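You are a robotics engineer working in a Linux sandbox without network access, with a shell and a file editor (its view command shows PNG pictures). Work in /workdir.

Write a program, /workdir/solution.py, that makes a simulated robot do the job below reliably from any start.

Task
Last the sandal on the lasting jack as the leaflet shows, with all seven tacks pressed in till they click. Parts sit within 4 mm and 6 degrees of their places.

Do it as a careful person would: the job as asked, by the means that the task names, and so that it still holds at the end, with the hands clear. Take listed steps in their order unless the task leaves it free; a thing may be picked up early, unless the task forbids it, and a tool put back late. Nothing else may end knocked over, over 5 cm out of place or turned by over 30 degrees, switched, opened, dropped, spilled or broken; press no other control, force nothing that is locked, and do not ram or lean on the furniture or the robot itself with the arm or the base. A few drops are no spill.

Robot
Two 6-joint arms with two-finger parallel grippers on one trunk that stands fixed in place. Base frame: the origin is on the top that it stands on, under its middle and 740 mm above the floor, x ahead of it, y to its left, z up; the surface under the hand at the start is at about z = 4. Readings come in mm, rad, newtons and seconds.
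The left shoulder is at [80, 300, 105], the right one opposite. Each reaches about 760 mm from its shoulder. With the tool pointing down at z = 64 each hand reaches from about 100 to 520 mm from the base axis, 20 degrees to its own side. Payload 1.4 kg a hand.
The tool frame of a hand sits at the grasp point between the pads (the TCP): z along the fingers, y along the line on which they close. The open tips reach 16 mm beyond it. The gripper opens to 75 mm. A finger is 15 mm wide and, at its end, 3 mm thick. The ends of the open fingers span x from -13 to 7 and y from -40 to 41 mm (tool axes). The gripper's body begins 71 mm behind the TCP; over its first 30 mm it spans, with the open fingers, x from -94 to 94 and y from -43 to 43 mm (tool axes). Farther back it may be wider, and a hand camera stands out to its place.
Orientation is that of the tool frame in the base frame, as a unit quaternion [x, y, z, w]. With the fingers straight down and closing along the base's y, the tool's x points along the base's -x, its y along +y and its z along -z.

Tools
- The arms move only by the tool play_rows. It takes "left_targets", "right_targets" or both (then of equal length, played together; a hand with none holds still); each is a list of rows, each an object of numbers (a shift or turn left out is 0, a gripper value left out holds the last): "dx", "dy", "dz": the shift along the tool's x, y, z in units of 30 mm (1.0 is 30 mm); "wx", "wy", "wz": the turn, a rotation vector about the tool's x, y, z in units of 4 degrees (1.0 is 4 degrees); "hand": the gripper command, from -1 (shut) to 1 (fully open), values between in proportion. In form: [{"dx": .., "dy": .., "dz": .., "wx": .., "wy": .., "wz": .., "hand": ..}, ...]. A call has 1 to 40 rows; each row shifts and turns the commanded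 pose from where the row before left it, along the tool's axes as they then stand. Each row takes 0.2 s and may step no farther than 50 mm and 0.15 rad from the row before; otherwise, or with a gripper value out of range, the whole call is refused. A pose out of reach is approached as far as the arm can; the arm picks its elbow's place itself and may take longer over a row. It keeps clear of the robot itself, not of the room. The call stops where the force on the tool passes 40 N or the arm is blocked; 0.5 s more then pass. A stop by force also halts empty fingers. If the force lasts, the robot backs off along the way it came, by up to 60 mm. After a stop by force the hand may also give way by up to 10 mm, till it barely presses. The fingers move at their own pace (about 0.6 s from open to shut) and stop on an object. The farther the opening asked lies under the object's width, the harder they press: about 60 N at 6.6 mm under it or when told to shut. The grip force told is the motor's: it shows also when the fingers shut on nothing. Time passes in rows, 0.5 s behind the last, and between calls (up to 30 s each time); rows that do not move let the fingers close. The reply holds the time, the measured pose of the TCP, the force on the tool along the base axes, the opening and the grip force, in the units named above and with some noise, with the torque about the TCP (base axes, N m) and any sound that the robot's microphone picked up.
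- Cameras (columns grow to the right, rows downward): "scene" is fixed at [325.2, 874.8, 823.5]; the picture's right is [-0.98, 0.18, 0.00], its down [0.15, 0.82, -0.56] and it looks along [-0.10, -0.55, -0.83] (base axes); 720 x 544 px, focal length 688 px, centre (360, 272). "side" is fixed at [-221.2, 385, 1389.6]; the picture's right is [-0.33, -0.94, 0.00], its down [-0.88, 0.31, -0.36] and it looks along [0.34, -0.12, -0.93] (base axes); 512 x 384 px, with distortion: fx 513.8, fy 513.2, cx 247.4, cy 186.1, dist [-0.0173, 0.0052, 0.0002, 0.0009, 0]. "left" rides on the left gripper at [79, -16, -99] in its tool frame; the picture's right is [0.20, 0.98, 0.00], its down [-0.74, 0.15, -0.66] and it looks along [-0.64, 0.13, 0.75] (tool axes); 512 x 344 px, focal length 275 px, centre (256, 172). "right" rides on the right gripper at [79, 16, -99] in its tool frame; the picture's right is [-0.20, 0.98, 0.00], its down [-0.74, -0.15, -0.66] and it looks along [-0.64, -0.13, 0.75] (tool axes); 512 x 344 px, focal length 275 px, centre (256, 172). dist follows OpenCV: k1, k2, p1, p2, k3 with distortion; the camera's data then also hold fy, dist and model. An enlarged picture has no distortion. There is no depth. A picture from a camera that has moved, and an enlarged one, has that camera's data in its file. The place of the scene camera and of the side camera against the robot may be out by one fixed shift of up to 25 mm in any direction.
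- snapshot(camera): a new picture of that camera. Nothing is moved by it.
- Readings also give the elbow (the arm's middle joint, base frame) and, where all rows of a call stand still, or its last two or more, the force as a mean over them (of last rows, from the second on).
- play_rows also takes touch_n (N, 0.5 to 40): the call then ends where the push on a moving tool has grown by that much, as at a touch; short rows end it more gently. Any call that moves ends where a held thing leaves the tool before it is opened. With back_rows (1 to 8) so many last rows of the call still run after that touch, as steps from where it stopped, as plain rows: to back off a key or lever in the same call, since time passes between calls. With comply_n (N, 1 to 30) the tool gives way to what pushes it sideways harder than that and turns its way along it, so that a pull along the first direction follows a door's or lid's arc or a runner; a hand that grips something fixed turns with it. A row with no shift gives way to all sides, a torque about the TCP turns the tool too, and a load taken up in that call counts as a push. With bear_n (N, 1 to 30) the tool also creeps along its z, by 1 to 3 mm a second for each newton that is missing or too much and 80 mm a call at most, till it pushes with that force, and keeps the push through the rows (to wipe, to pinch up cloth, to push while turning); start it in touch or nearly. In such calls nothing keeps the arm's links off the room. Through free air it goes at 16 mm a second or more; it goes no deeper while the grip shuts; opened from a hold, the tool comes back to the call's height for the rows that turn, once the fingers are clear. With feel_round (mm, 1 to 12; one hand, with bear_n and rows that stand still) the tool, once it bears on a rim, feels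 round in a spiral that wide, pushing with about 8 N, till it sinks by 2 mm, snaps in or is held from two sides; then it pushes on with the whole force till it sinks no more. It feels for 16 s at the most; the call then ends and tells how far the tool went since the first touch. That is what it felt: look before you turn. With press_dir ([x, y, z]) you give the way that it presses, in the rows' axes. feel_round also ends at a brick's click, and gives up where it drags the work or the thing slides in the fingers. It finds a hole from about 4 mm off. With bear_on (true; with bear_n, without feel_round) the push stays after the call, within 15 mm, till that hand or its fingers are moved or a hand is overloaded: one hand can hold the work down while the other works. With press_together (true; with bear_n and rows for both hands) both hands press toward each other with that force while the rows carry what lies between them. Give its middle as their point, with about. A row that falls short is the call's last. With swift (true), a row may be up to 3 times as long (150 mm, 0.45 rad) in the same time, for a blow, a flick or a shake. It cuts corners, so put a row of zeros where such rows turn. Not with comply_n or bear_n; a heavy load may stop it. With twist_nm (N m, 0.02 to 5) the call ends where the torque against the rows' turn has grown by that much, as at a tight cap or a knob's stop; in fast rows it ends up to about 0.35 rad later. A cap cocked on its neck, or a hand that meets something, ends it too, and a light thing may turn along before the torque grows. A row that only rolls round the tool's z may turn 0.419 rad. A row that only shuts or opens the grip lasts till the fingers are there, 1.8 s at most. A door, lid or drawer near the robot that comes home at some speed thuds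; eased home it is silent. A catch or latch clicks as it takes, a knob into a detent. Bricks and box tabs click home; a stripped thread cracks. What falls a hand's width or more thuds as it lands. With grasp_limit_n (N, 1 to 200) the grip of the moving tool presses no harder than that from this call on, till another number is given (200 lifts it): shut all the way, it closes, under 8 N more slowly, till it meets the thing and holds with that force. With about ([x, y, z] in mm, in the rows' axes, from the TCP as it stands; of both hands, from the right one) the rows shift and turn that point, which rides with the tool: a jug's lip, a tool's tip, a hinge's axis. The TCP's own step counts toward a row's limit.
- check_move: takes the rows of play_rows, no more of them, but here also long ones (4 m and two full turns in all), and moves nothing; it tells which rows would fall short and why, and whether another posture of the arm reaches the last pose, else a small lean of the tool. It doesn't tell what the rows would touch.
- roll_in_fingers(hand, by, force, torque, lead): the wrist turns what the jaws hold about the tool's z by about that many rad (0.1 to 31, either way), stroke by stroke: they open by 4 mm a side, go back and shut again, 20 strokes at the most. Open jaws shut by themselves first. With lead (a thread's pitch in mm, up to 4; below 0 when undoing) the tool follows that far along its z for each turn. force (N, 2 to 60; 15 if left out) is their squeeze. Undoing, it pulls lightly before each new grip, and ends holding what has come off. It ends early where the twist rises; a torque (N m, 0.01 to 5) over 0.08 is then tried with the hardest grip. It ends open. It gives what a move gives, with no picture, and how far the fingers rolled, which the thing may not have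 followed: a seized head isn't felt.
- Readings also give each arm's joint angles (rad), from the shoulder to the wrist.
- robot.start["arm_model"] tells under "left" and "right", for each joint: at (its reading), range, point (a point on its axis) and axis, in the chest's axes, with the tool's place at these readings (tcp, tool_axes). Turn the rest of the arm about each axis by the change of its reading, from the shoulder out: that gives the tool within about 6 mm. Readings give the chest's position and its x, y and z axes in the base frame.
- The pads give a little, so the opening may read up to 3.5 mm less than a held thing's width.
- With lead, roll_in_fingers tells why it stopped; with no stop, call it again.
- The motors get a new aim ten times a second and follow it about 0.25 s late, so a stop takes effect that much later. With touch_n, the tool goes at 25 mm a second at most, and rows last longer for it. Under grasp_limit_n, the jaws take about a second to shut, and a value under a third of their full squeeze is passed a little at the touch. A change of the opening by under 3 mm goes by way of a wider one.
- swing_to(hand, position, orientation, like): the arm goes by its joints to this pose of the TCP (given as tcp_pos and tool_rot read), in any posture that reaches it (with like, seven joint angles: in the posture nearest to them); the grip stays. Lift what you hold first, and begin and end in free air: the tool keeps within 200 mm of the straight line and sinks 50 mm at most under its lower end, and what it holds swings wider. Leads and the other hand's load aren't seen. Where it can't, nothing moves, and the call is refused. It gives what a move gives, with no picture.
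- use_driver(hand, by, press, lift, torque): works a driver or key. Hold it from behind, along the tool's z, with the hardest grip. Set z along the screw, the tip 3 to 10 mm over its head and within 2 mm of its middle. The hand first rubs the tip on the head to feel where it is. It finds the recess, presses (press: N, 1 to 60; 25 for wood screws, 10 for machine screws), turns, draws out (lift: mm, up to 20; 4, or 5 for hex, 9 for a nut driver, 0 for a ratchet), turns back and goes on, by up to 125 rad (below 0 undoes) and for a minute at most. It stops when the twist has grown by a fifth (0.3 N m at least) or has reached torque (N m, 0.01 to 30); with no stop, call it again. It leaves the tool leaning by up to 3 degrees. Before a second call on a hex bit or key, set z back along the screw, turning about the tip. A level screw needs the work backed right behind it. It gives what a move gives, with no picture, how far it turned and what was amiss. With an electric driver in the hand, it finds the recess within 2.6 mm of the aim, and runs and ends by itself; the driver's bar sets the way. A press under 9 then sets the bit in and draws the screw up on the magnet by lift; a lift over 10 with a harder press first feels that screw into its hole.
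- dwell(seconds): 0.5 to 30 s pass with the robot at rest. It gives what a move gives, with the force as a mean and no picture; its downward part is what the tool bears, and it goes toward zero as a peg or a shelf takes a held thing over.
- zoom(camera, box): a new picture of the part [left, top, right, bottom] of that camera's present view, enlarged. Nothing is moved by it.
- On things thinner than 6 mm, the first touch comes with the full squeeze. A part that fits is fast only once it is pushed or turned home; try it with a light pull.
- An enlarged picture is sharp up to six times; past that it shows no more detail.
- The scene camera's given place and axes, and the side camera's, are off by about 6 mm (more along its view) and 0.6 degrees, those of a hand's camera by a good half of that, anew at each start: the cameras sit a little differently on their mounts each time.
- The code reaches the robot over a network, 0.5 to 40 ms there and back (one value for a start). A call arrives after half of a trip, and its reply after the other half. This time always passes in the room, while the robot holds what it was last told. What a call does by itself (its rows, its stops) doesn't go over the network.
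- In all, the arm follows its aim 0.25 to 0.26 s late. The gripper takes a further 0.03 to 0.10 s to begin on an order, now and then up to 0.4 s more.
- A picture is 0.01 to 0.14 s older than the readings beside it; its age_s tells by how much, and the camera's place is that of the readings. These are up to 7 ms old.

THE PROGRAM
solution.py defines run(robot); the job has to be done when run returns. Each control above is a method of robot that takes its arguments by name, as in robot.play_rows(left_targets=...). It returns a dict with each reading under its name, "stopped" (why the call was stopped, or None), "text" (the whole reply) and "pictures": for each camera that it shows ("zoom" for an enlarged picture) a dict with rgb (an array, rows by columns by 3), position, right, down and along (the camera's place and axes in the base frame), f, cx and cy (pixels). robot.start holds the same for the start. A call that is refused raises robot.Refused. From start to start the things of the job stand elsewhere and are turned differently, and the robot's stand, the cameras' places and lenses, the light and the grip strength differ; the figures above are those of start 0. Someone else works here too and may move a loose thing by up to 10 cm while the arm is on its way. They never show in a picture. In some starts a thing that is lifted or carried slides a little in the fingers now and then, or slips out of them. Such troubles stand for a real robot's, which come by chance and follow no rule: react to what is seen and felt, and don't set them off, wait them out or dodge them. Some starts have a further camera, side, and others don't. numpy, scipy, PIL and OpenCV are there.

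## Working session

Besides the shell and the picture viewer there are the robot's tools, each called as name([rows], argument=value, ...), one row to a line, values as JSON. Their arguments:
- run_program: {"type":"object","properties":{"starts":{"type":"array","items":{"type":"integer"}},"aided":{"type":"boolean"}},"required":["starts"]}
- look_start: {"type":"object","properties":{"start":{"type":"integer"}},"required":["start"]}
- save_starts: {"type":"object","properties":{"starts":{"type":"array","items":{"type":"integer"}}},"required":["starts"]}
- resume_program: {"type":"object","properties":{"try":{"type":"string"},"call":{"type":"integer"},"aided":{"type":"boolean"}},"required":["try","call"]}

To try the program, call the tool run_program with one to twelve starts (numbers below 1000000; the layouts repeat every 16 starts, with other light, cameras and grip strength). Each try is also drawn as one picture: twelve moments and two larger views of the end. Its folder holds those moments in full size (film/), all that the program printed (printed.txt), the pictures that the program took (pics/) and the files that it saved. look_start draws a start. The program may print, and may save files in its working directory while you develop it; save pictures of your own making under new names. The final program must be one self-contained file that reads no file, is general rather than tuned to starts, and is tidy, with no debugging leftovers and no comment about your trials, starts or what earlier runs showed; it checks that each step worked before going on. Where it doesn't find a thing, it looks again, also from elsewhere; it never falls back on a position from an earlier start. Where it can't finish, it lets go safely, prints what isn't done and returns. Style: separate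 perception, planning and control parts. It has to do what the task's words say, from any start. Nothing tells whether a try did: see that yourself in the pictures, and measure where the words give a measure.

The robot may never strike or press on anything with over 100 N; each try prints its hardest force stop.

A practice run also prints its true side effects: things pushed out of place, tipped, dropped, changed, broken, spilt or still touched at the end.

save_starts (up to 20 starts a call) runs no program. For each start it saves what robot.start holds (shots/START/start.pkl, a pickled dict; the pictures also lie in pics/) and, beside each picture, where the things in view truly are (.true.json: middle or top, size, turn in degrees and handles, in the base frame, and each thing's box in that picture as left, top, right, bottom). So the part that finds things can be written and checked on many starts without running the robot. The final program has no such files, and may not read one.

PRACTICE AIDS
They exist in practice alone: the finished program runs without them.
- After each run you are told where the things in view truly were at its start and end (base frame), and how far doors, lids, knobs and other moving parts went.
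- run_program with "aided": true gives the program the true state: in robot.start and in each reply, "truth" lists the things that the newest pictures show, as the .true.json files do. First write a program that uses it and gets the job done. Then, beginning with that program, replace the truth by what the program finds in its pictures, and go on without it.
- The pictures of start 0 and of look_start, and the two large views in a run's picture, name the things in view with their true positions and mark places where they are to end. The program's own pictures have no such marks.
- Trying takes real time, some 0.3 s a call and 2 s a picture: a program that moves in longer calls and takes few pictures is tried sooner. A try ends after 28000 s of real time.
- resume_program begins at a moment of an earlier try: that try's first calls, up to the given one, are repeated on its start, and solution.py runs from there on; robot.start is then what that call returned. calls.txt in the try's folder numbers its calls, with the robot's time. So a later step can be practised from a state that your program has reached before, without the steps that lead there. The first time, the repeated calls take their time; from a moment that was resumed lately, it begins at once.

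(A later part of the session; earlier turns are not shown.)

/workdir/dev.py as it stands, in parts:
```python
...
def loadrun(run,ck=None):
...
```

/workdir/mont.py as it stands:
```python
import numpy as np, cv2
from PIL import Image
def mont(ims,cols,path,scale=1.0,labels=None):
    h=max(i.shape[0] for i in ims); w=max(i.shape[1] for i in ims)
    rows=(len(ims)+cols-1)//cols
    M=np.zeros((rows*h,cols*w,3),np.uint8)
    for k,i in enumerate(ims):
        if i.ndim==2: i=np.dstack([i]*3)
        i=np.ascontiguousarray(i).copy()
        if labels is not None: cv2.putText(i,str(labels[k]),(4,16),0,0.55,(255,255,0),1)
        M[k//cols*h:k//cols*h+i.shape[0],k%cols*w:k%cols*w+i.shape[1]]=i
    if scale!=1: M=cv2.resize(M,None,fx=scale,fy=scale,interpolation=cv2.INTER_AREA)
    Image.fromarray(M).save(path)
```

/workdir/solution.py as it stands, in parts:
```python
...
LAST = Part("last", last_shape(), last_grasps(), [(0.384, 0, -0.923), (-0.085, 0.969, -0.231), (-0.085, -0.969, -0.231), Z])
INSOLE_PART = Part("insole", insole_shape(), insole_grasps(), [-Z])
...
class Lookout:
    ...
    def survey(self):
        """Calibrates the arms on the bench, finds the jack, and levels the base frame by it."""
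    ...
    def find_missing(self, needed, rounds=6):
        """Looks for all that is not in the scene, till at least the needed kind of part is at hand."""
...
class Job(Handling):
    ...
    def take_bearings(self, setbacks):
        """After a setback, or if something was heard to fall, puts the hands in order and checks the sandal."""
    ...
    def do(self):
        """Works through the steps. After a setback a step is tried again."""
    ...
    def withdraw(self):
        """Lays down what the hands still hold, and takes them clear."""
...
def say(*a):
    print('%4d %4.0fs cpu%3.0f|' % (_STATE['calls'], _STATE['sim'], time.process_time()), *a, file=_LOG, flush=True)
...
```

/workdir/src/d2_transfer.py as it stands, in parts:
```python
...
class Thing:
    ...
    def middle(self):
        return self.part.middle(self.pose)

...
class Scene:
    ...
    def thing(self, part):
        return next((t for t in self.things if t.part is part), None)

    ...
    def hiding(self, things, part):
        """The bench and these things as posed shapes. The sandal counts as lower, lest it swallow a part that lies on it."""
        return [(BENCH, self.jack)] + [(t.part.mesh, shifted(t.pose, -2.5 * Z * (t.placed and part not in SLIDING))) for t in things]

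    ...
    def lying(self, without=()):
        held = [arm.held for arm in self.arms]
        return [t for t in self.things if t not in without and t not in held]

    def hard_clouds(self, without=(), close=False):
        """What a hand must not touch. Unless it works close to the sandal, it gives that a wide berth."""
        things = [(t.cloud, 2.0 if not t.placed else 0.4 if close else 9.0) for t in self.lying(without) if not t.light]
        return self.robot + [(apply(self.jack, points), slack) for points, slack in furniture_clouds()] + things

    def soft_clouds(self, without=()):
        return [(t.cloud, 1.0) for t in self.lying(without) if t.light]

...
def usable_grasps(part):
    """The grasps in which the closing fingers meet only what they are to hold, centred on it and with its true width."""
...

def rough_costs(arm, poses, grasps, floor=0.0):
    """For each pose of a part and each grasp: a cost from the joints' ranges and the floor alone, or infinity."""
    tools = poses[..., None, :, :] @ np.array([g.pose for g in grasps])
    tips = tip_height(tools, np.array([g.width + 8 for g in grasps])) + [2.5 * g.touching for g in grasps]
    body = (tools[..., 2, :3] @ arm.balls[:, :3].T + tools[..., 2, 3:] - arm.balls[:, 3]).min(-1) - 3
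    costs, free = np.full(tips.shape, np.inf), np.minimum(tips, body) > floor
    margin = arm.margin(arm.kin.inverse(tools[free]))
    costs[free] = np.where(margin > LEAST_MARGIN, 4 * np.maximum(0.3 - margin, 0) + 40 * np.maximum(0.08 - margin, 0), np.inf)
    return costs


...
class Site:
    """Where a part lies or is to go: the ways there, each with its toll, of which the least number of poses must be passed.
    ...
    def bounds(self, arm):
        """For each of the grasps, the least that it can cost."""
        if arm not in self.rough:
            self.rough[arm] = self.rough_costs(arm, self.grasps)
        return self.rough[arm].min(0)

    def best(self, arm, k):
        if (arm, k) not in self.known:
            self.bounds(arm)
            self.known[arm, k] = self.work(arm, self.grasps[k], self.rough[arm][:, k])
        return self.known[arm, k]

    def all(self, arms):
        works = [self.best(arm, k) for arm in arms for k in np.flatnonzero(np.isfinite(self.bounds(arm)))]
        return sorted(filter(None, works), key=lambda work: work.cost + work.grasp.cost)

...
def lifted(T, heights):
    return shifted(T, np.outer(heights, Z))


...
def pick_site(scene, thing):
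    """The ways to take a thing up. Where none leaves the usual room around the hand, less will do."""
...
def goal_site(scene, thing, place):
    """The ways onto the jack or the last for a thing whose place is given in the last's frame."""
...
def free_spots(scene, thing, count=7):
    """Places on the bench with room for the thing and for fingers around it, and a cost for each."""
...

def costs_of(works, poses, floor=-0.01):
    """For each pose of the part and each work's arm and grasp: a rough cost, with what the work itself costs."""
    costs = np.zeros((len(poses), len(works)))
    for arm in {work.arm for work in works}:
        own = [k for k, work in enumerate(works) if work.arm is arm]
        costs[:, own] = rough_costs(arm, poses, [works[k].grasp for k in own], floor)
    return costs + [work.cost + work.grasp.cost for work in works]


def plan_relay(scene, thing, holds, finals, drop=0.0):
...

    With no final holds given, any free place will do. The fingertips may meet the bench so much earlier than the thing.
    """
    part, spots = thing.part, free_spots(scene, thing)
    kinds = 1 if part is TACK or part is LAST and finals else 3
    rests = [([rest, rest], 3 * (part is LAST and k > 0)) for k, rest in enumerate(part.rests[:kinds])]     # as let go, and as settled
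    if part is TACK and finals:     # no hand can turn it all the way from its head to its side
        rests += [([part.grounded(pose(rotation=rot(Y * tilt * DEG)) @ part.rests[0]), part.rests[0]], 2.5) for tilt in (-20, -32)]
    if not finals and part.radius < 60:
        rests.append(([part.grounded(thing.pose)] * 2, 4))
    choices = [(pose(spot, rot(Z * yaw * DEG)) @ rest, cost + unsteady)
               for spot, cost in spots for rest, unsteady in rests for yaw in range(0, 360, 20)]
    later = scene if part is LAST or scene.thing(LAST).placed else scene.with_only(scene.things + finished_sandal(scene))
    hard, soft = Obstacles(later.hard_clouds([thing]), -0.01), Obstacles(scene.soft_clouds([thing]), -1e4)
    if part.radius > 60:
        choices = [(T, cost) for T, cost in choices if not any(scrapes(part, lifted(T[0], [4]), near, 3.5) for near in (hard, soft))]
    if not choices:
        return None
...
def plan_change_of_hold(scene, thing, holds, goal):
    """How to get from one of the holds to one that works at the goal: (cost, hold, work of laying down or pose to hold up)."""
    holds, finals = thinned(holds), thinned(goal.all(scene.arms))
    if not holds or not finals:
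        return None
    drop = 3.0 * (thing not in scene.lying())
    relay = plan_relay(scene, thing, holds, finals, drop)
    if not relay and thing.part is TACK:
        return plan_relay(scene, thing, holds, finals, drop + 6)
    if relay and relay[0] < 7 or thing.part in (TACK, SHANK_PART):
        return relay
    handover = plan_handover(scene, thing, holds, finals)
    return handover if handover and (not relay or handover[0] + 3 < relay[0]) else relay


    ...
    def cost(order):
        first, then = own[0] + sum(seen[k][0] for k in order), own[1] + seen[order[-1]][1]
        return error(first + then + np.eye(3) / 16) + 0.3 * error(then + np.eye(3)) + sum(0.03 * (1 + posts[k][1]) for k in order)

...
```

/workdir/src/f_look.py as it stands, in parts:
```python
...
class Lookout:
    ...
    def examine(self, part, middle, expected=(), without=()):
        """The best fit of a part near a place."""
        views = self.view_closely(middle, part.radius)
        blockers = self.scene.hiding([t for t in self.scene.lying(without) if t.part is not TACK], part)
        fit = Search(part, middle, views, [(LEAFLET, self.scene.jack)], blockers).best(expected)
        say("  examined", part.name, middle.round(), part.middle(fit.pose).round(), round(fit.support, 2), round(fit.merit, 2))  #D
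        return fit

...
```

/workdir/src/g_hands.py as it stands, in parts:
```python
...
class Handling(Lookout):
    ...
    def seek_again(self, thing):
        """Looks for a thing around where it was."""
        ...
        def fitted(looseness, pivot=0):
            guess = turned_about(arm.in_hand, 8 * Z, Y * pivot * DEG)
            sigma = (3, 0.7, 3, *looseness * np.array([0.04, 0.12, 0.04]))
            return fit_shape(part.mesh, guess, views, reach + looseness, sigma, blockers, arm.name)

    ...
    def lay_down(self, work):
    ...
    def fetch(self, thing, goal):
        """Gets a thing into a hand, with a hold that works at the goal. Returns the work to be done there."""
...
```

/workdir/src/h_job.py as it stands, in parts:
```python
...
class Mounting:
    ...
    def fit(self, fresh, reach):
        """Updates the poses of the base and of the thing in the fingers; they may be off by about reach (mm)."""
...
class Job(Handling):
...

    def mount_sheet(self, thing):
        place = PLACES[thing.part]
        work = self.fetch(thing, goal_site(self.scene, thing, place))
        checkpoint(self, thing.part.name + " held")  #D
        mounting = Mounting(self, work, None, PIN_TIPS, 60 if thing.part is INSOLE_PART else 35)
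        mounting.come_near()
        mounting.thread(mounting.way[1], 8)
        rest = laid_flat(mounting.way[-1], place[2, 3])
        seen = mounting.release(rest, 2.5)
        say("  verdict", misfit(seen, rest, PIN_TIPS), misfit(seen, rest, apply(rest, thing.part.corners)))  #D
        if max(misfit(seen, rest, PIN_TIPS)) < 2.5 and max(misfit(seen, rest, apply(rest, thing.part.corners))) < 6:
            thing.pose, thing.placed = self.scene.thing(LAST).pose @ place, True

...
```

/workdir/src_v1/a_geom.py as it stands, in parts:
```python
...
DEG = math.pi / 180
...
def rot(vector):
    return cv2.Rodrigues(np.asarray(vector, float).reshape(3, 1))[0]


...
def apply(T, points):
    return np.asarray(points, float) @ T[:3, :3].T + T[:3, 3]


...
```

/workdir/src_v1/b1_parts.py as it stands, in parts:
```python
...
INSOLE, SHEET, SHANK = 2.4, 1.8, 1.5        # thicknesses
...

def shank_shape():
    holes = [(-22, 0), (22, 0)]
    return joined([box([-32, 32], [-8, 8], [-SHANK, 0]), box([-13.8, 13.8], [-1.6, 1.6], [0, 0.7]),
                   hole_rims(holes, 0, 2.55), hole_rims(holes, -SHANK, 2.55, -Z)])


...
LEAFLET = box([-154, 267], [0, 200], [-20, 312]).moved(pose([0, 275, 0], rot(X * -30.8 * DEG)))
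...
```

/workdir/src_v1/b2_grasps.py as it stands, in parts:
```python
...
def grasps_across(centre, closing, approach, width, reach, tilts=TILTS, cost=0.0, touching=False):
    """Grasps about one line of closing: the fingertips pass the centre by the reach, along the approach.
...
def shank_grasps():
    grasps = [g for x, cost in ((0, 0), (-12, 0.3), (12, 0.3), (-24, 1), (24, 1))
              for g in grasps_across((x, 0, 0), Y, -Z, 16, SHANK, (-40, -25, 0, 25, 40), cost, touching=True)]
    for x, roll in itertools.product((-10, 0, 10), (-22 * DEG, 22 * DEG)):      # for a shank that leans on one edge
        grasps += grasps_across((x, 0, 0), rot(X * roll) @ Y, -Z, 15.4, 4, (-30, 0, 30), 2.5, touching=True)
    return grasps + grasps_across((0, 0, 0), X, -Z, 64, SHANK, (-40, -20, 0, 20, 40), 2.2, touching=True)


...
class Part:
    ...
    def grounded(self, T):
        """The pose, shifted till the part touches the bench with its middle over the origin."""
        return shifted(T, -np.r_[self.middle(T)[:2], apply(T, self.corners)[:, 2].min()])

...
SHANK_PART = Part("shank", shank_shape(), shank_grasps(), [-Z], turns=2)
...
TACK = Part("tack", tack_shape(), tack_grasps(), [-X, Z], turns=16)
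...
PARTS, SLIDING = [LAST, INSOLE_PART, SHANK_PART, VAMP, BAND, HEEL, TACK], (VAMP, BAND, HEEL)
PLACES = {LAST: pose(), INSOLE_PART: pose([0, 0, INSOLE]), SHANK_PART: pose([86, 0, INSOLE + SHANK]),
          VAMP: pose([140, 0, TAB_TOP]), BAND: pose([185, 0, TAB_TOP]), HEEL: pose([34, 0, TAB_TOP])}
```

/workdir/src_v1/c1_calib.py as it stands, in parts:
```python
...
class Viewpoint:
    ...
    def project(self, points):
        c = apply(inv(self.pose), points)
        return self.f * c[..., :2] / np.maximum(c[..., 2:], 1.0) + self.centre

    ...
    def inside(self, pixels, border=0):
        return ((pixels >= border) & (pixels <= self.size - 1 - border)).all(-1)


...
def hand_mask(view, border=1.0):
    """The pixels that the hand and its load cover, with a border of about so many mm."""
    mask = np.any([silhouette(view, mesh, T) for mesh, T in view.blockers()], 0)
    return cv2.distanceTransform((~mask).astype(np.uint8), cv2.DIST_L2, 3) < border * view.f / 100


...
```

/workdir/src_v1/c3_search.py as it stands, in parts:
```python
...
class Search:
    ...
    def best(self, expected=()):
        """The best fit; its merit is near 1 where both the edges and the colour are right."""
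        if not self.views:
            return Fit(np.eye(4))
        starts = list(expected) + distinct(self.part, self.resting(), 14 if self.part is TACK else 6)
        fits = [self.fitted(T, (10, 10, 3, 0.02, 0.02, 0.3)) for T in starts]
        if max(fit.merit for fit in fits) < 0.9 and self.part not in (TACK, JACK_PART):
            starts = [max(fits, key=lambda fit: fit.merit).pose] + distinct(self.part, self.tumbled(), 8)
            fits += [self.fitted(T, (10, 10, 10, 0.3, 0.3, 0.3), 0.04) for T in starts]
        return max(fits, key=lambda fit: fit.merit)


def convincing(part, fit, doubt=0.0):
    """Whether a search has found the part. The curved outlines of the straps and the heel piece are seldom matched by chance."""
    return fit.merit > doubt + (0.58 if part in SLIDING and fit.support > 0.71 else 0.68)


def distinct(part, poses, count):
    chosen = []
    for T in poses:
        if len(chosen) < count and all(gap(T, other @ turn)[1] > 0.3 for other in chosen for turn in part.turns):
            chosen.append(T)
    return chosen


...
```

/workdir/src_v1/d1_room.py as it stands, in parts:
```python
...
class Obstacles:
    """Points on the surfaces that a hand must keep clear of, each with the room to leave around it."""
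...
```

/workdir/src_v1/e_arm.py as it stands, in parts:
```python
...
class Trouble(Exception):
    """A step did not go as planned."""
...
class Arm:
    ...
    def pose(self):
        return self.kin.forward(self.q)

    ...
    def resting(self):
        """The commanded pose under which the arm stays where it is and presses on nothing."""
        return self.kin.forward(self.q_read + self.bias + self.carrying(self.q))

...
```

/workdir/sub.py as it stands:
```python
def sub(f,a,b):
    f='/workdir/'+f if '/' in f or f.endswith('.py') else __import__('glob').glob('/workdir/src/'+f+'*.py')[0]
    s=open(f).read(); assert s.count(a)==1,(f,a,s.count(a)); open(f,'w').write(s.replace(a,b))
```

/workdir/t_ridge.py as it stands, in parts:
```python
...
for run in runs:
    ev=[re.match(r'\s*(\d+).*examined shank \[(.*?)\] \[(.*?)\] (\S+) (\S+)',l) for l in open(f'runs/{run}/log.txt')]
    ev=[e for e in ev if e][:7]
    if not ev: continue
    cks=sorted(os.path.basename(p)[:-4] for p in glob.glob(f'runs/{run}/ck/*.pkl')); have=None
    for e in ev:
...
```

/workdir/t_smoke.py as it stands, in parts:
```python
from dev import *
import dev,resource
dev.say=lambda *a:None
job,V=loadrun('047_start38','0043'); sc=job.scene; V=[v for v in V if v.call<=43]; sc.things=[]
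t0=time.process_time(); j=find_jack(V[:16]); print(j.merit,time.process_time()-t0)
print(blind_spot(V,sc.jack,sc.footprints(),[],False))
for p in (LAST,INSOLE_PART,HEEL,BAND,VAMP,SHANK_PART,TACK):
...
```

```bash
cd /workdir && sed -n '510,544p;616,659p' src/d2_transfer.py | grep -v "#D$" | grep -v '^$'; sed -n '/^def run(/,$p' devwrap.py; cat build.py
```

```text
def plan_direct(arms, source, goal):
    """The cheapest grasp that works at both sites: (cost, the work at the source, the work at the goal), or None."""
    own = np.array([g.cost for g in source.grasps])
    bounds = np.array([source.bounds(arm) + goal.bounds(arm) + own + arm.parked * 0.2 for arm in arms])
    best = None
    for a, k in zip(*np.unravel_index(np.argsort(bounds, None), bounds.shape)):
        if bounds[a, k] >= (best[0] - 0.4 if best else np.inf):
            break
        take = source.best(arms[a], k)
        put = take and goal.best(arms[a], k)
        if put and (not best or take.cost + put.cost + own[k] < best[0]):
            best = take.cost + put.cost + own[k], take, put
    return best
def free_spots(scene, thing, count=7):
    """Places on the bench with room for the thing and for fingers around it, and a cost for each."""
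    mounted = apply(scene.jack @ LAST_ON_JACK, LAST.sketch)
    unknown = [t.cloud for t in scene.lost if scene.missing(t.part) > 0]
    points = np.concatenate([p for p, _ in scene.hard_clouds([thing]) + scene.soft_clouds([thing])] + [mounted] + unknown)
    tree = cKDTree(points[points[:, 2] < 150][::2, :2], balanced_tree=False)
    grid = apply(scene.jack, [(x, y, 0) for x in range(-280, 340, 12) for y in range(-230, 250, 12)]) * [1, 1, 0]
    room = tree.query(grid[:, :2])[0]
    need = min(0.8 * thing.part.radius, 45)
    spare = np.minimum(room, thing.part.radius + 55) - need
    edge = -np.abs(apply(inv(scene.jack), grid)[:, 0] - 20).clip(min=250) + 250
    cramped = sum(np.maximum(225 - np.linalg.norm(grid - arm.kin.base * [1, 1, 0], axis=1), 0) for arm in scene.arms)
    score, spots = spare + edge - np.linalg.norm(grid - [260, 0, 0], axis=1) * 0.04 - 200 * (grid[:, 0] < 110) - 0.4 * cramped, []
    while len(spots) < count and score.max() > -10:
        k = score.argmax()
        if spare[k] > 8:
            spots.append((grid[k], (max(50 - spare[k], 0) + cramped[k]) * 0.03))
        score[np.linalg.norm(grid - grid[k], axis=1) < 70] = -np.inf
    return spots
def handover_site(part, T, giver, q, grasp, fixed):
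    clouds = arm_clouds(giver, q, grasp.width + 12)
    return Site(part, [T[None]], Obstacles(fixed + clouds), spares=(22, 12))
def plan_handover(scene, thing, holds, finals):
    """Where to hold the thing up for the other hand: (cost, the first hold, the thing's pose), or None."""
    part = thing.part
    turns = Rotation.random(1500, random_state=CHANCE).as_matrix()
    middles = CHANCE.uniform([250, -70, 210], [400, 70, 330], (len(turns), 3))
    poses = np.array([pose(middle - R @ part.centre, R) for middle, R in zip(middles, turns)])
    first, second = costs_of(holds, poses), costs_of(finals, poses)
    pairs = []
    for a, b in itertools.product(range(len(holds)), range(len(finals))):
        costs = first[:, a] + second[:, b]
        if holds[a].arm is not finals[b].arm and np.isfinite(costs.min()):
            pairs.append((costs.min(), a, b, costs))
    @functools.lru_cache(None)
    def giving(a):
        return Obstacles(hand_clouds(holds[a].arm, holds[a].grasp.pose, holds[a].grasp.width + 12), -1e4)
    fixed = scene.hard_clouds([thing])
    around = Obstacles(fixed + scene.soft_clouds([thing]))
    for _, a, b, costs in sorted(pairs, key=lambda pair: pair[0])[:600]:
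        hold, final = holds[a], finals[b]
        if giving(a).hand_room(final.grasp.pose[None], final.grasp.width + 12, final.arm.balls)[0] < 2:
            continue
        for n in np.argsort(costs)[:3]:
            tool = poses[n] @ hold.grasp.pose
            q = hold.arm.kin.inverse(np.array([tool, shifted(tool, -40 * tool[:3, 2])]))
            if not np.isfinite(costs[n]) or hold.arm.margin(q).min() < LEAST_MARGIN:
                continue
            if posture_room(hold.arm, q, hold.grasp.width, around, apply(inv(hold.grasp.pose), part.sketch)).min() < 15:
                continue
            if handover_site(part, poses[n], hold.arm, q[0], hold.grasp, fixed).work(final.arm, final.grasp):
                return costs[n], hold, poses[n]
    return None
def thinned(works, count=36):
    """The cheapest works, and an even choice of the others."""
    return works if len(works) <= count else works[:8] + works[8::math.ceil((len(works) - 8) / (count - 8))]
def run(robot):
    robot = _Proxy(robot); _STATE['truth'] = _STATE['truth0'] = robot.start.get('truth')
    job = restore(robot, pickle.load(open(RESUME, 'rb'))) if RESUME else Job(robot)
    try:
        main(job)
    except Trouble as t:
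        say('GAVE UP',t); print('GAVE UP',t); checkpoint(job, 'gave up'); job.withdraw()
    except BaseException:
        say(traceback.format_exc()); print(traceback.format_exc()[-300:])
    checkpoint(job, 'end'); say('real', time.time() - _T0)

def report(job):
    for t in job.scene.things: say('   THING', t.part.name, t.middle.round(), 'tilt', round(math.degrees(math.acos(np.clip(t.pose[2, 2], -1, 1)))), 'placed' * bool(t.placed))
"""python build.py [final] [main=file] [resume=path]"""
import sys,glob,re
A=dict(a.split('=') if '=' in a else (a,1) for a in sys.argv[1:])
src=''.join(open(f).read() for f in sorted(glob.glob('/workdir/src/*.py')))
if 'final' in A:
    src=''.join(l for l in src.splitlines(True) if not l.rstrip().endswith('#D'))
else:
    src+=open('/workdir/devwrap.py').read()+'\nRESUME=%r\n'%A.get('resume')+(open(A['main']).read() if 'main' in A else 'def main(job):\n    if job.scene.jack is None: job.survey()\n    job.do(); job.withdraw(); say("DONE"); print("DONE")\n')
compile(src,'solution.py','exec'); open('/workdir/solution.py','w').write(src); print(len(src.splitlines()),'lines')
```

```bash
cd /workdir && python - <<'E'
from sub import sub
sub('c3_', '''class Search:
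''', '''def ridge_contrast(T, view):
    """How plainly a picture shows lines along the middle of the shank; None if it is too coarse or the hand hides them."""
    points = apply(T, np.stack(np.meshgrid(np.linspace(-12, 12, 49), np.linspace(-5, 5, 51), [0]), -1)[:, :, 0])
    pixels = view.project(points).astype(np.float32)
    if not view.inside(pixels.reshape(-1, 2), 2).all() or np.linalg.norm(pixels[-1, 0] - pixels[0, 0]) < 15:
        return None
    column, row = np.round(pixels).astype(int).T
    if hand_mask(view)[row, column].any():
        return None
    across = np.log(cv2.remap(view.rgb.astype(np.float32), pixels, None, cv2.INTER_LINEAR).mean(2) + 8).mean(1)
    return np.abs(across - ndimage.gaussian_filter1d(across, 4))[9:-9].max()


class Search:
''')
E
cat > t_ridge2.py <<'E'
import sys
from dev import *
cv2.setNumThreads(1)
runs=[d.split('/')[1] for d in sorted(glob.glob('runs/05*_*/views.pkl'))][::-1][int(sys.argv[1])::2]
for run in runs:
    ev=[re.match(r'\s*(\d+).*examined shank \[(.*?)\] \[(.*?)\] (\S+) (\S+)',l) for l in open(f'runs/{run}/log.txt')]
    ev=[e for e in ev if e and float(e[4])>0.66 and float(e[5])>0.45]
    if not ev: continue
    cks=sorted(os.path.basename(p)[:-4] for p in glob.glob(f'runs/{run}/ck/*.pkl')); have=None
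    for e in ev:
        call=int(e[1]); ck=next((c for c in cks if int(c)>=call),cks[-1])
        if ck!=have: job,V=loadrun(run,ck); have=ck
        vs=[v for v in V if v.call<=call][-2:]; m=np.array(e[3].split(),float)
        S=Search(SHANK_PART,m,vs,[(LEAFLET,job.scene.jack)],job.scene.hiding([t for t in job.scene.lying() if t.part not in (TACK,SHANK_PART)],SHANK_PART)); f=S.best()
        c=[ridge_contrast(f.pose,v) for v in S.views]
        print('%.4f'%max([x for x in c if x is not None],default=9),run.replace('start',''),call,'%.2f'%f.support,[x if x is None else round(float(x),3) for x in c],flush=True)
E
export OMP_NUM_THREADS=1 OPENBLAS_NUM_THREADS=1; (timeout 200 python t_ridge2.py 0 > /tmp/r0.txt 2>&1 & timeout 200 python t_ridge2.py 1 > /tmp/r1.txt 2>&1; wait); sort -n /tmp/r[01].txt > /tmp/r.txt; wc -l /tmp/r.txt; head -26 /tmp/r.txt; tail -5 /tmp/r.txt
```

```text
80 /tmp/r.txt
0.0017 059_57 418 0.70 [0.002, 0.001]
0.0018 059_57 532 0.73 [0.002, 0.001]
0.0019 059_57 379 0.71 [0.001, 0.002]
0.0023 059_57 595 0.73 [0.002, 0.001]
0.0025 059_57 664 0.75 [0.003, 0.002]
0.0025 059_57 707 0.73 [0.002, 0.003]
0.0026 059_57 624 0.73 [0.001, 0.003]
0.0027 059_57 289 0.73 [0.003, 0.003]
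0.0045 059_57 500 0.73 [0.005, 0.003]
0.0053 056_110 320 1.00 [None, 0.005]
0.0075 059_57 59 0.75 [0.007, 0.003]
0.0336 059_57 387 0.73 [0.015, 0.034]
0.0398 056_104 276 0.82 [0.037, 0.04]
0.0697 053_71 315 0.82 [0.055, 0.07]
0.0751 056_110 189 0.97 [0.075, 0.036]
0.0969 050_55 67 1.00 [0.097, 0.002]
0.1063 059_78 53 0.99 [0.041, 0.106]
0.1067 055_103 215 0.81 [0.071, 0.107]
0.1077 054_88 46 0.79 [0.108, 0.054]
0.1105 056_110 226 1.00 [0.083, 0.111]
0.1106 056_104 45 0.69 [0.057, 0.111]
0.1118 050_55 250 0.94 [0.104, 0.112]
0.1131 055_100 642 0.57 [0.001, 0.113]
0.1135 059_104 98 0.60 [0.071, 0.114]
0.1175 056_107 50 0.94 [0.117, 0.085]
0.1181 050_55 339 0.93 [0.098, 0.118]
0.4959 055_106 275 0.95 [0.196, 0.496]
0.6000 050_58 46 1.00 [0.377, 0.6]
0.6716 055_109 69 0.94 [0.672, 0.612]
0.6724 055_106 256 0.95 [0.672, 0.235]
9.0000 050_58 293 0.97 [None, None]
```

```bash
cd /workdir && cp -r src src_v2 && python - <<'E'
from sub import sub
sub('b1_', '''def shank_shape():''', '''SHANK_OVER = pose([0, 0, -SHANK], rot(X * math.pi))     # turns the shank onto its other face


def shank_shape():''')
sub('b2_', '''    return grasps + grasps_across((0, 0, 0), X, -Z, 64, SHANK, (-40, -20, 0, 20, 40), 2.2, touching=True)
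''', '''    grasps += grasps_across((0, 0, 0), X, -Z, 64, SHANK, (-40, -20, 0, 20, 40), 2.2, touching=True)
    for x in (-22, -12, 12, 22):        # deep ones, to take it from the other hand
        grasps += grasps_across((x, 0, 0), Y, -Z, 16, 6, (-25, 0, 25), 4)
    return grasps + [g._replace(pose=SHANK_OVER @ g.pose, approach=SHANK_OVER[:3, :3] @ g.approach) for g in grasps]
''')
sub('c3_', '''        starts = list(expected) + distinct(self.part, self.resting(), 14 if self.part is TACK else 6)
''', '''        starts = [T @ SHANK_OVER if self.part is SHANK_PART and T[2, 2] < 0 else T for T in expected]
        starts += distinct(self.part, self.resting(), 14 if self.part is TACK else 6)
''')
sub('c3_', '''0.04) for T in starts]
        return max(fits, key=lambda fit: fit.merit)
''', '''0.04) for T in starts]
        best = max(fits, key=lambda fit: fit.merit)
        if self.part is SHANK_PART and best.support < 0.85 and self.shows_no_ridge(best.pose):
            return self.fitted(best.pose @ SHANK_OVER, (3, 3, 3, 0.02, 0.02, 0.1), 0.1)
        return best

    def shows_no_ridge(self, T):
        contrasts = [ridge_contrast(T, view) for view in self.views]
        return max((contrast for contrast in contrasts if contrast is not None), default=1) < 0.013
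''')
sub('c3_', '''    return fit.merit > doubt + (0.58 if part in SLIDING and fit.support > 0.71 else 0.68)''',
 '''    return fit.merit > doubt + (np.interp(fit.support, (0.68, 0.71, 0.8), (0.68, 0.58, 0.51)) if part in SLIDING else 0.68)''')
sub('d2_', '''def rough_costs(arm, poses, grasps, floor=0.0):''', '''def air_grasps(part):
    """The usable grasps, of which those that cannot be made in free air have an infinite cost."""
    return [g._replace(cost=np.inf) if part is SHANK_PART and g.touching else g for g in usable_grasps(part)]


def rough_costs(arm, poses, grasps, floor=0.0):''')
sub('d2_', '''        works = [self.best(arm, k) for arm in arms for k in np.flatnonzero(np.isfinite(self.bounds(arm)))]
''', '''        own = [grasp.cost for grasp in self.grasps]
        works = [self.best(arm, k) for arm in arms for k in np.flatnonzero(np.isfinite(self.bounds(arm) + own))]
''')
sub('d2_', '''Obstacles(fixed + clouds), spares=(22, 12))''', '''Obstacles(fixed + clouds), spares=(22, 12), grasps=air_grasps(part))''')
sub('d2_', '''def costs_of(works, poses, floor=-0.01):''', '''def turning_site(scene, thing, rest):
    """The free places where the shank may be laid in this rest by a hand that has taken it from the other."""
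    choices = [(pose(spot, rot(Z * yaw * DEG)) @ rest, cost) for spot, cost in free_spots(scene, thing) for yaw in range(0, 360, 30)]
    if not choices:
        raise Trouble(f"there is no room to turn the {thing.part.name} over")
    hard, soft = Obstacles(scene.hard_clouds([thing]), -0.01), Obstacles(scene.soft_clouds([thing]), -1e4)
    return Site(thing.part, [lifted(T, (50, 30, 15, 6)) for T, _ in choices], hard, soft,
                grasps=air_grasps(thing.part), by_sight=True, tolls=[cost for _, cost in choices])


def costs_of(works, poses, floor=-0.01):''')
sub('d2_', '''    if not finals and part.radius < 60:
''', '''    if not finals and part is SHANK_PART:
        rests.append(([part.grounded(part.rests[0] @ SHANK_OVER)] * 2, 1))
    if not finals and part.radius < 60:
''')
sub('d2_', '''relay[0] < 7 or thing.part in (TACK, SHANK_PART):''', '''relay[0] < 7 or thing.part is TACK or thing.part is SHANK_PART and finals[0].grasp.touching:''')
sub('h_', '''    def mount_sheet(self, thing):
        place = PLACES[thing.part]
''', '''    def wrong_way_up(self, shank):
        """Whether the shank lies on its ridge, or is still being turned over."""
        grasp = next((arm.grasp for arm in self.arms if arm.held is shank), None)
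        return shank.pose[2, 2] < 0 if grasp is None else grasp.approach[2] > 0 or not grasp.touching

    def turn_over(self, shank):
        """Lays the shank down with its ridge up, by way of the other hand, and looks how it lies."""
        self.lay_down(self.fetch(shank, turning_site(self.scene, shank, SHANK_PART.rests[0])))
        self.seek_again(shank)

    def mount_sheet(self, thing):
        if thing.part is SHANK_PART and self.wrong_way_up(thing):
            return self.turn_over(thing)
        place = PLACES[thing.part]
''')
sub('f_', '''round(fit.support, 2), round(fit.merit, 2))  #D''', '''round(fit.support, 2), round(fit.merit, 2), "up %.2f" % fit.pose[2, 2])  #D''')
E
grep -n "class Trouble" src/*.py; grep -n -A22 "def touch_down" src/e_arm.py | cut -d- -f2- | grep -v "#D$"; python - <<'E'
from dev import *
job,V=loadrun('059_start57','0339'); sc=job.scene
for c in (289,379,418,500):
    vs=[v for v in V if v.call<=c][-2:]
    f=Search(SHANK_PART,np.array([370,-9,0.]),vs,[(LEAFLET,sc.jack)],sc.hiding([t for t in sc.lying() if t.part is not TACK],SHANK_PART)).best()
    print(SHANK_PART.middle(f.pose),round(f.support,2),round(f.merit,2),f.pose[2,:3])
th=Thing(SHANK_PART,f.pose); sc.things.append(th); t0=time.time()
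print(len(usable_grasps(SHANK_PART)))
goal=turning_site(sc,th,SHANK_PART.rests[0]); fin=goal.all(sc.arms); src=pick_site(sc,th); holds=src.all(sc.arms); print(len(fin),len(holds),time.time()-t0)
for k in range(3):
    ch=plan_change_of_hold(sc,th,holds,goal); print(time.time()-t0, ch and (ch[0],ch[1].arm.name,ch[1].cost,ch[1].grasp.cost,ch[1].grasp.width,ch[1].grasp.pose[:3,3],ch[1].grasp.pose[:3,2],ch[2][:3,3],ch[2][:3,2]))
g=goal_site(sc,th,PLACES[SHANK_PART]).all(sc.arms); print(len(g),sum(not w.grasp.touching for w in g),sum(w.grasp.approach[2]>0 for w in g))
E
```

```text
src/e_arm.py:7:class Trouble(Exception):
271:    def touch_down(self, direction, expected, most=8.0):
        """Creeps along a direction till the tool is held up, about the expected distance on. Returns how far it went."""
        start, ahead = self.pose, expected + 1.5
        while True:
            self.move([shifted(start, ahead * direction)], 4, free=False)
            gone = np.dot(self.pose[:3, 3] - start[:3, 3], direction)
            if ahead - gone > 1.4 or ahead > expected + most:
                return gone
            ahead += 2.0

    def press(self, poses, point, force, step=4):
        """Moves through poses while a point of the tool pushes with a force (N), or with what a soft posture bears.

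        Returns by how much the links then bend, so that the tool is not as far along as it reads.
        """
        path = self.line(poses, step)
        path, lead = np.r_[path, path[-1:]], self.give(path[-1], force, point)
        shares = np.minimum(0.5 + np.arange(len(path)) / 4, 1) * min(self.MOST_LEAD / np.abs(lead).max(), 1)
        with contextlib.suppress(Stopped):
            self.follow(path, press=np.outer(shares, lead), free=False)
        return self.BENDING * np.dot(apply(self.command, point) - apply(self.reading, point), unit(force))

[369.13  -8.54  -0.24] 0.95 0.76 [ 0.    0.02 -1.  ]
[370.18  -9.33   0.13] 0.94 0.79 [ 0.    0.02 -1.  ]
[369.52  -9.16  -1.  ] 0.92 0.72 [ 0.01  0.01 -1.  ]
[370.42  -9.82  -1.34] 0.98 0.84 [-0.    0.03 -1.  ]
240
48 2 2.1092517375946045
2.289238214492798 (np.float64(6.170059859412893), 'right', np.float64(1.6266340629944975), np.float64(0.3160493827160494), np.float64(16.0), array([ -6.04,  -0.  , -16.11]), array([0.64, 0.  , 0.77]), array([347.41, -30.47, 329.7 ]), array([ 0.08,  0.98, -0.2 ]))
2.4194319248199463 (np.float64(6.170059859412893), 'right', np.float64(1.6266340629944975), np.float64(0.3160493827160494), np.float64(16.0), array([ -6.04,  -0.  , -16.11]), array([0.64, 0.  , 0.77]), array([346.31,  68.74, 321.74]), array([-0.18,  0.96, -0.23]))
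2.5535521507263184 (np.float64(6.170059859412893), 'right', np.float64(1.6266340629944975), np.float64(0.3160493827160494), np.float64(16.0), array([ -6.04,  -0.  , -16.11]), array([0.64, 0.  , 0.77]), array([293.99, -35.78, 326.06]), array([-0.18,  0.97, -0.17]))
78 0 0
```

```bash
cd /workdir && sed -i 's/(3, 3, 3, 0.02, 0.02, 0.1), 0.1)/(3, 3, 3, 0.02, 0.02, 0.1), 0.08)/' src/c3_search.py && cat > m_flip.py <<'E'
def main(job):
    job.survey()
    steps = job.steps_left
    job.steps_left = lambda: [s for s in steps() if s[1] is None and s[0] in (LAST, INSOLE_PART)]
    job.do()
    for k in range(4):
        try:
            job.take_bearings(min(k, 1))
            if not job.scene.thing(SHANK_PART): job.find_missing(SHANK_PART)
            shank = job.scene.thing(SHANK_PART)
            if shank in job.scene.lying() and shank.pose[2, 2] < 0: break
            say("STEP HARNESS FLIP")
            job.lay_down(job.fetch(shank, turning_site(job.scene, shank, SHANK_PART.grounded(SHANK_PART.rests[0] @ SHANK_OVER))))
            job.seek_again(shank)
            print("harness: up", round(shank.pose[2, 2], 2), shank in job.scene.things)
            break
        except Trouble as t:
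            say("TROUBLE harness", t); print("harness:", t)
    job.steps_left = lambda: [s for s in steps() if s[1] is None and s[0] in (LAST, INSOLE_PART, SHANK_PART)]
    job.MOST_TRIES = 6
    job.do(); job.withdraw(); say("DONE"); print("DONE")
E
python t_smoke.py 2>&1 | tail -3; python build.py main=m_flip.py
```

```text
shank [np.float64(0.84)] 27 296
tack [np.float64(1.02), np.float64(1.02), np.float64(1.01), np.float64(0.99), np.float64(0.95), np.float64(0.83), np.float64(0.82)] 32 296
left 1
3730 lines
```

run_program(starts=[98,105,96,124])

```text
start 98: the program crashed; ended at 176 s after 60 calls; force stops 0; side effects: none; picture: runs/060_start98/film.png
truly, at the start (base frame, mm): flat-soled last middle [423.0, 127.0, 56.0], turned -90.0 degrees; punched insole middle [413.0, -143.0, 15.0], turned -90.0 degrees; short shank middle [499.0, -163.0, 1.0], turned -156.0 degrees; pink vamp strap middle [367.0, 88.0, 17.0], turned 22.0 degrees; glitter toe band middle [125.0, -108.0, 16.0], turned 66.0 degrees; gold heel piece middle [145.0, 32.0, 14.0], turned -105.0 degrees; lasting tack middle [346.0, -87.0, 6.0], turned 18.0 degrees; lasting tack middle [210.0, -99.0, 6.0], turned 26.0 degrees; lasting tack middle [181.0, 302.0, 6.0], turned -167.0 degrees; lasting tack middle [510.0, 169.0, 6.0], turned -107.0 degrees; lasting tack middle [518.0, -29.0, 6.0], turned 117.0 degrees; lasting tack middle [189.0, 106.0, 6.0], turned 90.0 degrees; lasting tack middle [332.0, 315.0, 6.0], turned -172.0 degrees; jewel stud middle [438.0, -394.0, 22.0], turned 0.0 degrees; tall silver strap middle [470.0, -462.0, 34.0], turned 0.0 degrees; left footbed middle [311.0, -454.0, 33.0], turned 0.0 degrees
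truly, at the end (base frame, mm): flat-soled last middle [423.0, 127.0, 56.0], turned -90.0 degrees; punched insole middle [413.0, -143.0, 15.0], turned -90.0 degrees; short shank middle [499.0, -163.0, 1.0], turned -156.0 degrees; pink vamp strap middle [367.0, 88.0, 17.0], turned 22.0 degrees; glitter toe band middle [125.0, -108.0, 16.0], turned 66.0 degrees; gold heel piece middle [145.0, 32.0, 14.0], turned -105.0 degrees; lasting tack middle [346.0, -87.0, 6.0], turned 18.0 degrees; lasting tack middle [210.0, -99.0, 6.0], turned 26.0 degrees; lasting tack middle [181.0, 302.0, 6.0], turned -167.0 degrees; lasting tack middle [510.0, 169.0, 6.0], turned -107.0 degrees; lasting tack middle [518.0, -29.0, 6.0], turned 117.0 degrees; lasting tack middle [189.0, 106.0, 6.0], turned 90.0 degrees; lasting tack middle [332.0, 315.0, 6.0], turned -172.0 degrees; tall silver strap middle [470.0, -462.0, 34.0], turned 0.0 degrees; padded heel pin middle [498.0, -546.0, 33.0], turned 0.0 degrees; jewel stud middle [438.0, -394.0, 22.0], turned 0.0 degrees
True); pickle.dump(S, open('ck/%04d.pkl' % _STATE['calls'], 'wb')); say('CHECKPOINT', tag, resource.getrusage(0).ru_maxrss // 1024, 'MB')
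                                      ~~~~~~~~~~~^^^^^^^^^^^^^^^^^^^^^^^^^^^^^^^^^^^^^^^^^^^^^^^^
AttributeError: Can't get local object 'main.<locals>.<lambda>'

Traceback (most recent call last):
  File "solution.py", line 3704, in run
    checkpoint(job, 'end'); say('real', time.time() - _T0)
    ~~~~~~~~~~^^^^^^^^^^^^
  File "solution.py", line 3678, in checkpoint
    os.makedirs('ck', exist_ok=True); pickle.dump(S, open('ck/%04d.pkl' % _STATE['calls'], 'wb')); say('CHECKPOINT', tag, resource.getrusage(0).ru_maxrss // 1024, 'MB')
                                      ~~~~~~~~~~~^^^^^^^^^^^^^^^^^^^^^^^^^^^^^^^^^^^^^^^^^^^^^^^^
AttributeError: Can't get local object 'main.<locals>.<lambda>'

start 105: the program crashed; ended at 223 s after 81 calls; force stops 0; side effects: none; picture: runs/060_start105/film.png
truly, at the start (base frame, mm): flat-soled last middle [423.0, 227.0, 56.0], turned -90.0 degrees; punched insole middle [413.0, -43.0, 15.0], turned -90.0 degrees; short shank middle [373.0, -71.0, 1.0], turned 77.0 degrees; pink vamp strap middle [201.0, -121.0, 12.0], turned 7.0 degrees; glitter toe band middle [235.0, -21.0, 16.0], turned -65.0 degrees; gold heel piece middle [286.0, 378.0, 14.0], turned 179.0 degrees; lasting tack middle [212.0, 385.0, 6.0], turned 151.0 degrees; lasting tack middle [342.0, 404.0, 6.0], turned -155.0 degrees; lasting tack middle [182.0, 82.0, 6.0], turned -39.0 degrees; lasting tack middle [93.0, 86.0, 6.0], turned -135.0 degrees; lasting tack middle [127.0, 411.0, 6.0], turned 20.0 degrees; lasting tack middle [136.0, 154.0, 6.0], turned -107.0 degrees; jewel stud middle [438.0, -294.0, 22.0], turned 0.0 degrees; tall silver strap middle [470.0, -362.0, 34.0], turned 0.0 degrees; left footbed middle [311.0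, -354.0, 33.0], turned 0.0 degrees; bent shank middle [258.0, -272.0, 35.0], turned 0.0 degrees
truly, at the end (base frame, mm): flat-soled last middle [423.0, 227.0, 56.0], turned -90.0 degrees; punched insole middle [413.0, -43.0, 15.0], turned -90.0 degrees; short shank middle [373.0, -71.0, 1.0], turned 77.0 degrees; pink vamp strap middle [201.0, -121.0, 12.0], turned 7.0 degrees; glitter toe band middle [235.0, -21.0, 16.0], turned -65.0 degrees; gold heel piece middle [286.0, 378.0, 14.0], turned 179.0 degrees; lasting tack middle [212.0, 385.0, 6.0], turned 151.0 degrees; lasting tack middle [182.0, 82.0, 6.0], turned -39.0 degrees; lasting tack middle [93.0, 86.0, 6.0], turned -135.0 degrees; lasting tack middle [127.0, 411.0, 6.0], turned 20.0 degrees; lasting tack middle [136.0, 154.0, 6.0], turned -107.0 degrees; left slotted sole middle [311.0, -465.0, 33.0], turned 0.0 degrees; tall silver strap middle [470.0, -362.0, 34.0], turned 0.0 degrees; heel tip middle [495.0, -590.0, 13.0], turned 0.0 degrees; left footbed middle [311.0, -354.0, 33.0], turned 0.0 degrees; jewel stud middle [438.0, -294.0, 22.0], turned 0.0 degrees
True); pickle.dump(S, open('ck/%04d.pkl' % _STATE['calls'], 'wb')); say('CHECKPOINT', tag, resource.getrusage(0).ru_maxrss // 1024, 'MB')
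                                      ~~~~~~~~~~~^^^^^^^^^^^^^^^^^^^^^^^^^^^^^^^^^^^^^^^^^^^^^^^^
AttributeError: Can't get local object 'main.<locals>.<lambda>'

Traceback (most recent call last):
  File "solution.py", line 3704, in run
    checkpoint(job, 'end'); say('real', time.time() - _T0)
    ~~~~~~~~~~^^^^^^^^^^^^
  File "solution.py", line 3678, in checkpoint
    os.makedirs('ck', exist_ok=True); pickle.dump(S, open('ck/%04d.pkl' % _STATE['calls'], 'wb')); say('CHECKPOINT', tag, resource.getrusage(0).ru_maxrss // 1024, 'MB')
                                      ~~~~~~~~~~~^^^^^^^^^^^^^^^^^^^^^^^^^^^^^^^^^^^^^^^^^^^^^^^^
AttributeError: Can't get local object 'main.<locals>.<lambda>'

start 96: the program crashed; ended at 192 s after 73 calls; force stops 0; side effects: none; picture: runs/060_start96/film.png
truly, at the start (base frame, mm): flat-soled last middle [423.0, 427.0, 56.0], turned -90.0 degrees; punched insole middle [409.0, 143.0, 15.0], turned -91.0 degrees; short shank middle [487.0, 153.0, 1.0], turned 178.0 degrees; pink vamp strap middle [187.0, 234.0, 16.0], turned -170.0 degrees; glitter toe band middle [216.0, 133.0, 16.0], turned 78.0 degrees; gold heel piece middle [266.0, 633.0, 14.0], turned 97.0 degrees; lasting tack middle [245.0, 572.0, 6.0], turned 172.0 degrees; lasting tack middle [361.0, 388.0, 6.0], turned -168.0 degrees; lasting tack middle [136.0, 432.0, 6.0], turned 115.0 degrees; lasting tack middle [161.0, 206.0, 6.0], turned -71.0 degrees; lasting tack middle [59.0, 505.0, 6.0], turned -9.0 degrees; lasting tack middle [508.0, 376.0, 6.0], turned 19.0 degrees; lasting tack middle [198.0, 614.0, 6.0], turned 56.0 degrees; left slotted sole middle [311.0, -265.0, 33.0], turned 0.0 degrees; padded heel pin middle [498.0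, -246.0, 33.0], turned 0.0 degrees; pegged heel middle [495.0, -318.0, 26.0], turned 0.0 degrees
truly, at the end (base frame, mm): flat-soled last middle [423.0, 427.0, 56.0], turned -90.0 degrees; punched insole middle [409.0, 143.0, 15.0], turned -91.0 degrees; short shank middle [487.0, 153.0, 1.0], turned 178.0 degrees; pink vamp strap middle [187.0, 234.0, 16.0], turned -170.0 degrees; glitter toe band middle [216.0, 133.0, 16.0], turned 78.0 degrees; gold heel piece middle [266.0, 633.0, 14.0], turned 97.0 degrees; lasting tack middle [245.0, 572.0, 6.0], turned 172.0 degrees; lasting tack middle [361.0, 388.0, 6.0], turned -168.0 degrees; lasting tack middle [136.0, 432.0, 6.0], turned 115.0 degrees; lasting tack middle [161.0, 206.0, 6.0], turned -71.0 degrees; lasting tack middle [59.0, 505.0, 6.0], turned -9.0 degrees; lasting tack middle [508.0, 376.0, 6.0], turned 19.0 degrees; lasting tack middle [198.0, 614.0, 6.0], turned 56.0 degrees; pegged heel middle [495.0, -542.0, 26.0], turned 0.0 degrees; lasting leaflet middle [642.0, 270.0, 133.0], turned -90.0 degrees; heel tip middle [495.0, -390.0, 13.0], turned 0.0 degrees
True); pickle.dump(S, open('ck/%04d.pkl' % _STATE['calls'], 'wb')); say('CHECKPOINT', tag, resource.getrusage(0).ru_maxrss // 1024, 'MB')
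                                      ~~~~~~~~~~~^^^^^^^^^^^^^^^^^^^^^^^^^^^^^^^^^^^^^^^^^^^^^^^^
AttributeError: Can't get local object 'main.<locals>.<lambda>'

Traceback (most recent call last):
  File "solution.py", line 3704, in run
    checkpoint(job, 'end'); say('real', time.time() - _T0)
    ~~~~~~~~~~^^^^^^^^^^^^
  File "solution.py", line 3678, in checkpoint
    os.makedirs('ck', exist_ok=True); pickle.dump(S, open('ck/%04d.pkl' % _STATE['calls'], 'wb')); say('CHECKPOINT', tag, resource.getrusage(0).ru_maxrss // 1024, 'MB')
                                      ~~~~~~~~~~~^^^^^^^^^^^^^^^^^^^^^^^^^^^^^^^^^^^^^^^^^^^^^^^^
AttributeError: Can't get local object 'main.<locals>.<lambda>'

start 124: the program crashed; ended at 154 s after 52 calls; force stops 0; side effects: none; picture: runs/060_start124/film.png
truly, at the start (base frame, mm): flat-soled last middle [534.0, 186.0, 29.0], turned -105.0 degrees; punched insole middle [413.0, -143.0, 15.0], turned -90.0 degrees; short shank middle [420.0, 43.0, 1.0], turned -17.0 degrees; pink vamp strap middle [167.0, -79.0, 12.0], turned -87.0 degrees; glitter toe band middle [193.0, 70.0, 16.0], turned 94.0 degrees; gold heel piece middle [314.0, 294.0, 14.0], turned -119.0 degrees; lasting tack middle [254.0, -107.0, 6.0], turned -147.0 degrees; lasting tack middle [315.0, 130.0, 6.0], turned -148.0 degrees; lasting tack middle [385.0, 184.0, 13.0], turned -143.0 degrees; lasting tack middle [500.0, 0.0, 6.0], turned 102.0 degrees; lasting tack middle [224.0, 266.0, 13.0], turned 53.0 degrees; lasting tack middle [206.0, 310.0, 6.0], turned 97.0 degrees; lasting tack middle [168.0, 211.0, 6.0], turned -11.0 degrees; jewel stud middle [438.0, -394.0, 22.0], turned 0.0 degrees; bent shank middle [258.0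, -372.0, 35.0], turned 0.0 degrees; tall silver strap middle [470.0, -462.0, 34.0], turned 0.0 degrees
truly, at the end (base frame, mm): flat-soled last middle [534.0, 186.0, 29.0], turned -105.0 degrees; punched insole middle [413.0, -143.0, 15.0], turned -90.0 degrees; short shank middle [420.0, 43.0, 1.0], turned -17.0 degrees; pink vamp strap middle [167.0, -79.0, 12.0], turned -87.0 degrees; glitter toe band middle [193.0, 70.0, 16.0], turned 94.0 degrees; gold heel piece middle [314.0, 294.0, 14.0], turned -119.0 degrees; lasting tack middle [254.0, -107.0, 6.0], turned -147.0 degrees; lasting tack middle [315.0, 130.0, 6.0], turned -148.0 degrees; lasting tack middle [500.0, 0.0, 6.0], turned 102.0 degrees; lasting tack middle [224.0, 266.0, 13.0], turned 53.0 degrees; lasting tack middle [206.0, 310.0, 6.0], turned 97.0 degrees; lasting tack middle [168.0, 211.0, 6.0], turned -11.0 degrees; green hose plug middle [538.0, 610.0, 8.0], turned -90.0 degrees
True); pickle.dump(S, open('ck/%04d.pkl' % _STATE['calls'], 'wb')); say('CHECKPOINT', tag, resource.getrusage(0).ru_maxrss // 1024, 'MB')
                                      ~~~~~~~~~~~^^^^^^^^^^^^^^^^^^^^^^^^^^^^^^^^^^^^^^^^^^^^^^^^
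AttributeError: Can't get local object 'main.<locals>.<lambda>'

Traceback (most recent call last):
  File "solution.py", line 3704, in run
    checkpoint(job, 'end'); say('real', time.time() - _T0)
    ~~~~~~~~~~^^^^^^^^^^^^
  File "solution.py", line 3678, in checkpoint
    os.makedirs('ck', exist_ok=True); pickle.dump(S, open('ck/%04d.pkl' % _STATE['calls'], 'wb')); say('CHECKPOINT', tag, resource.getrusage(0).ru_maxrss // 1024, 'MB')
                                      ~~~~~~~~~~~^^^^^^^^^^^^^^^^^^^^^^^^^^^^^^^^^^^^^^^^^^^^^^^^
AttributeError: Can't get local object 'main.<locals>.<lambda>'
```

```bash
cd /workdir && sed -i 's/steps = job.steps_left/steps = Job.steps_left/; s/job.steps_left = lambda: \[s for s in steps()/Job.steps_left = lambda self: [s for s in steps(self)/; s/job.MOST_TRIES/Job.MOST_TRIES/' m_flip.py && grep -n "steps\|MOST" m_flip.py && python build.py main=m_flip.py
```

```text
3:    steps = Job.steps_left
4:    Job.steps_left = lambda self: [s for s in steps(self) if s[1] is None and s[0] in (LAST, INSOLE_PART)]
19:    Job.steps_left = lambda self: [s for s in steps(self) if s[1] is None and s[0] in (LAST, INSOLE_PART, SHANK_PART)]
20:    Job.MOST_TRIES = 6
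3730 lines
```

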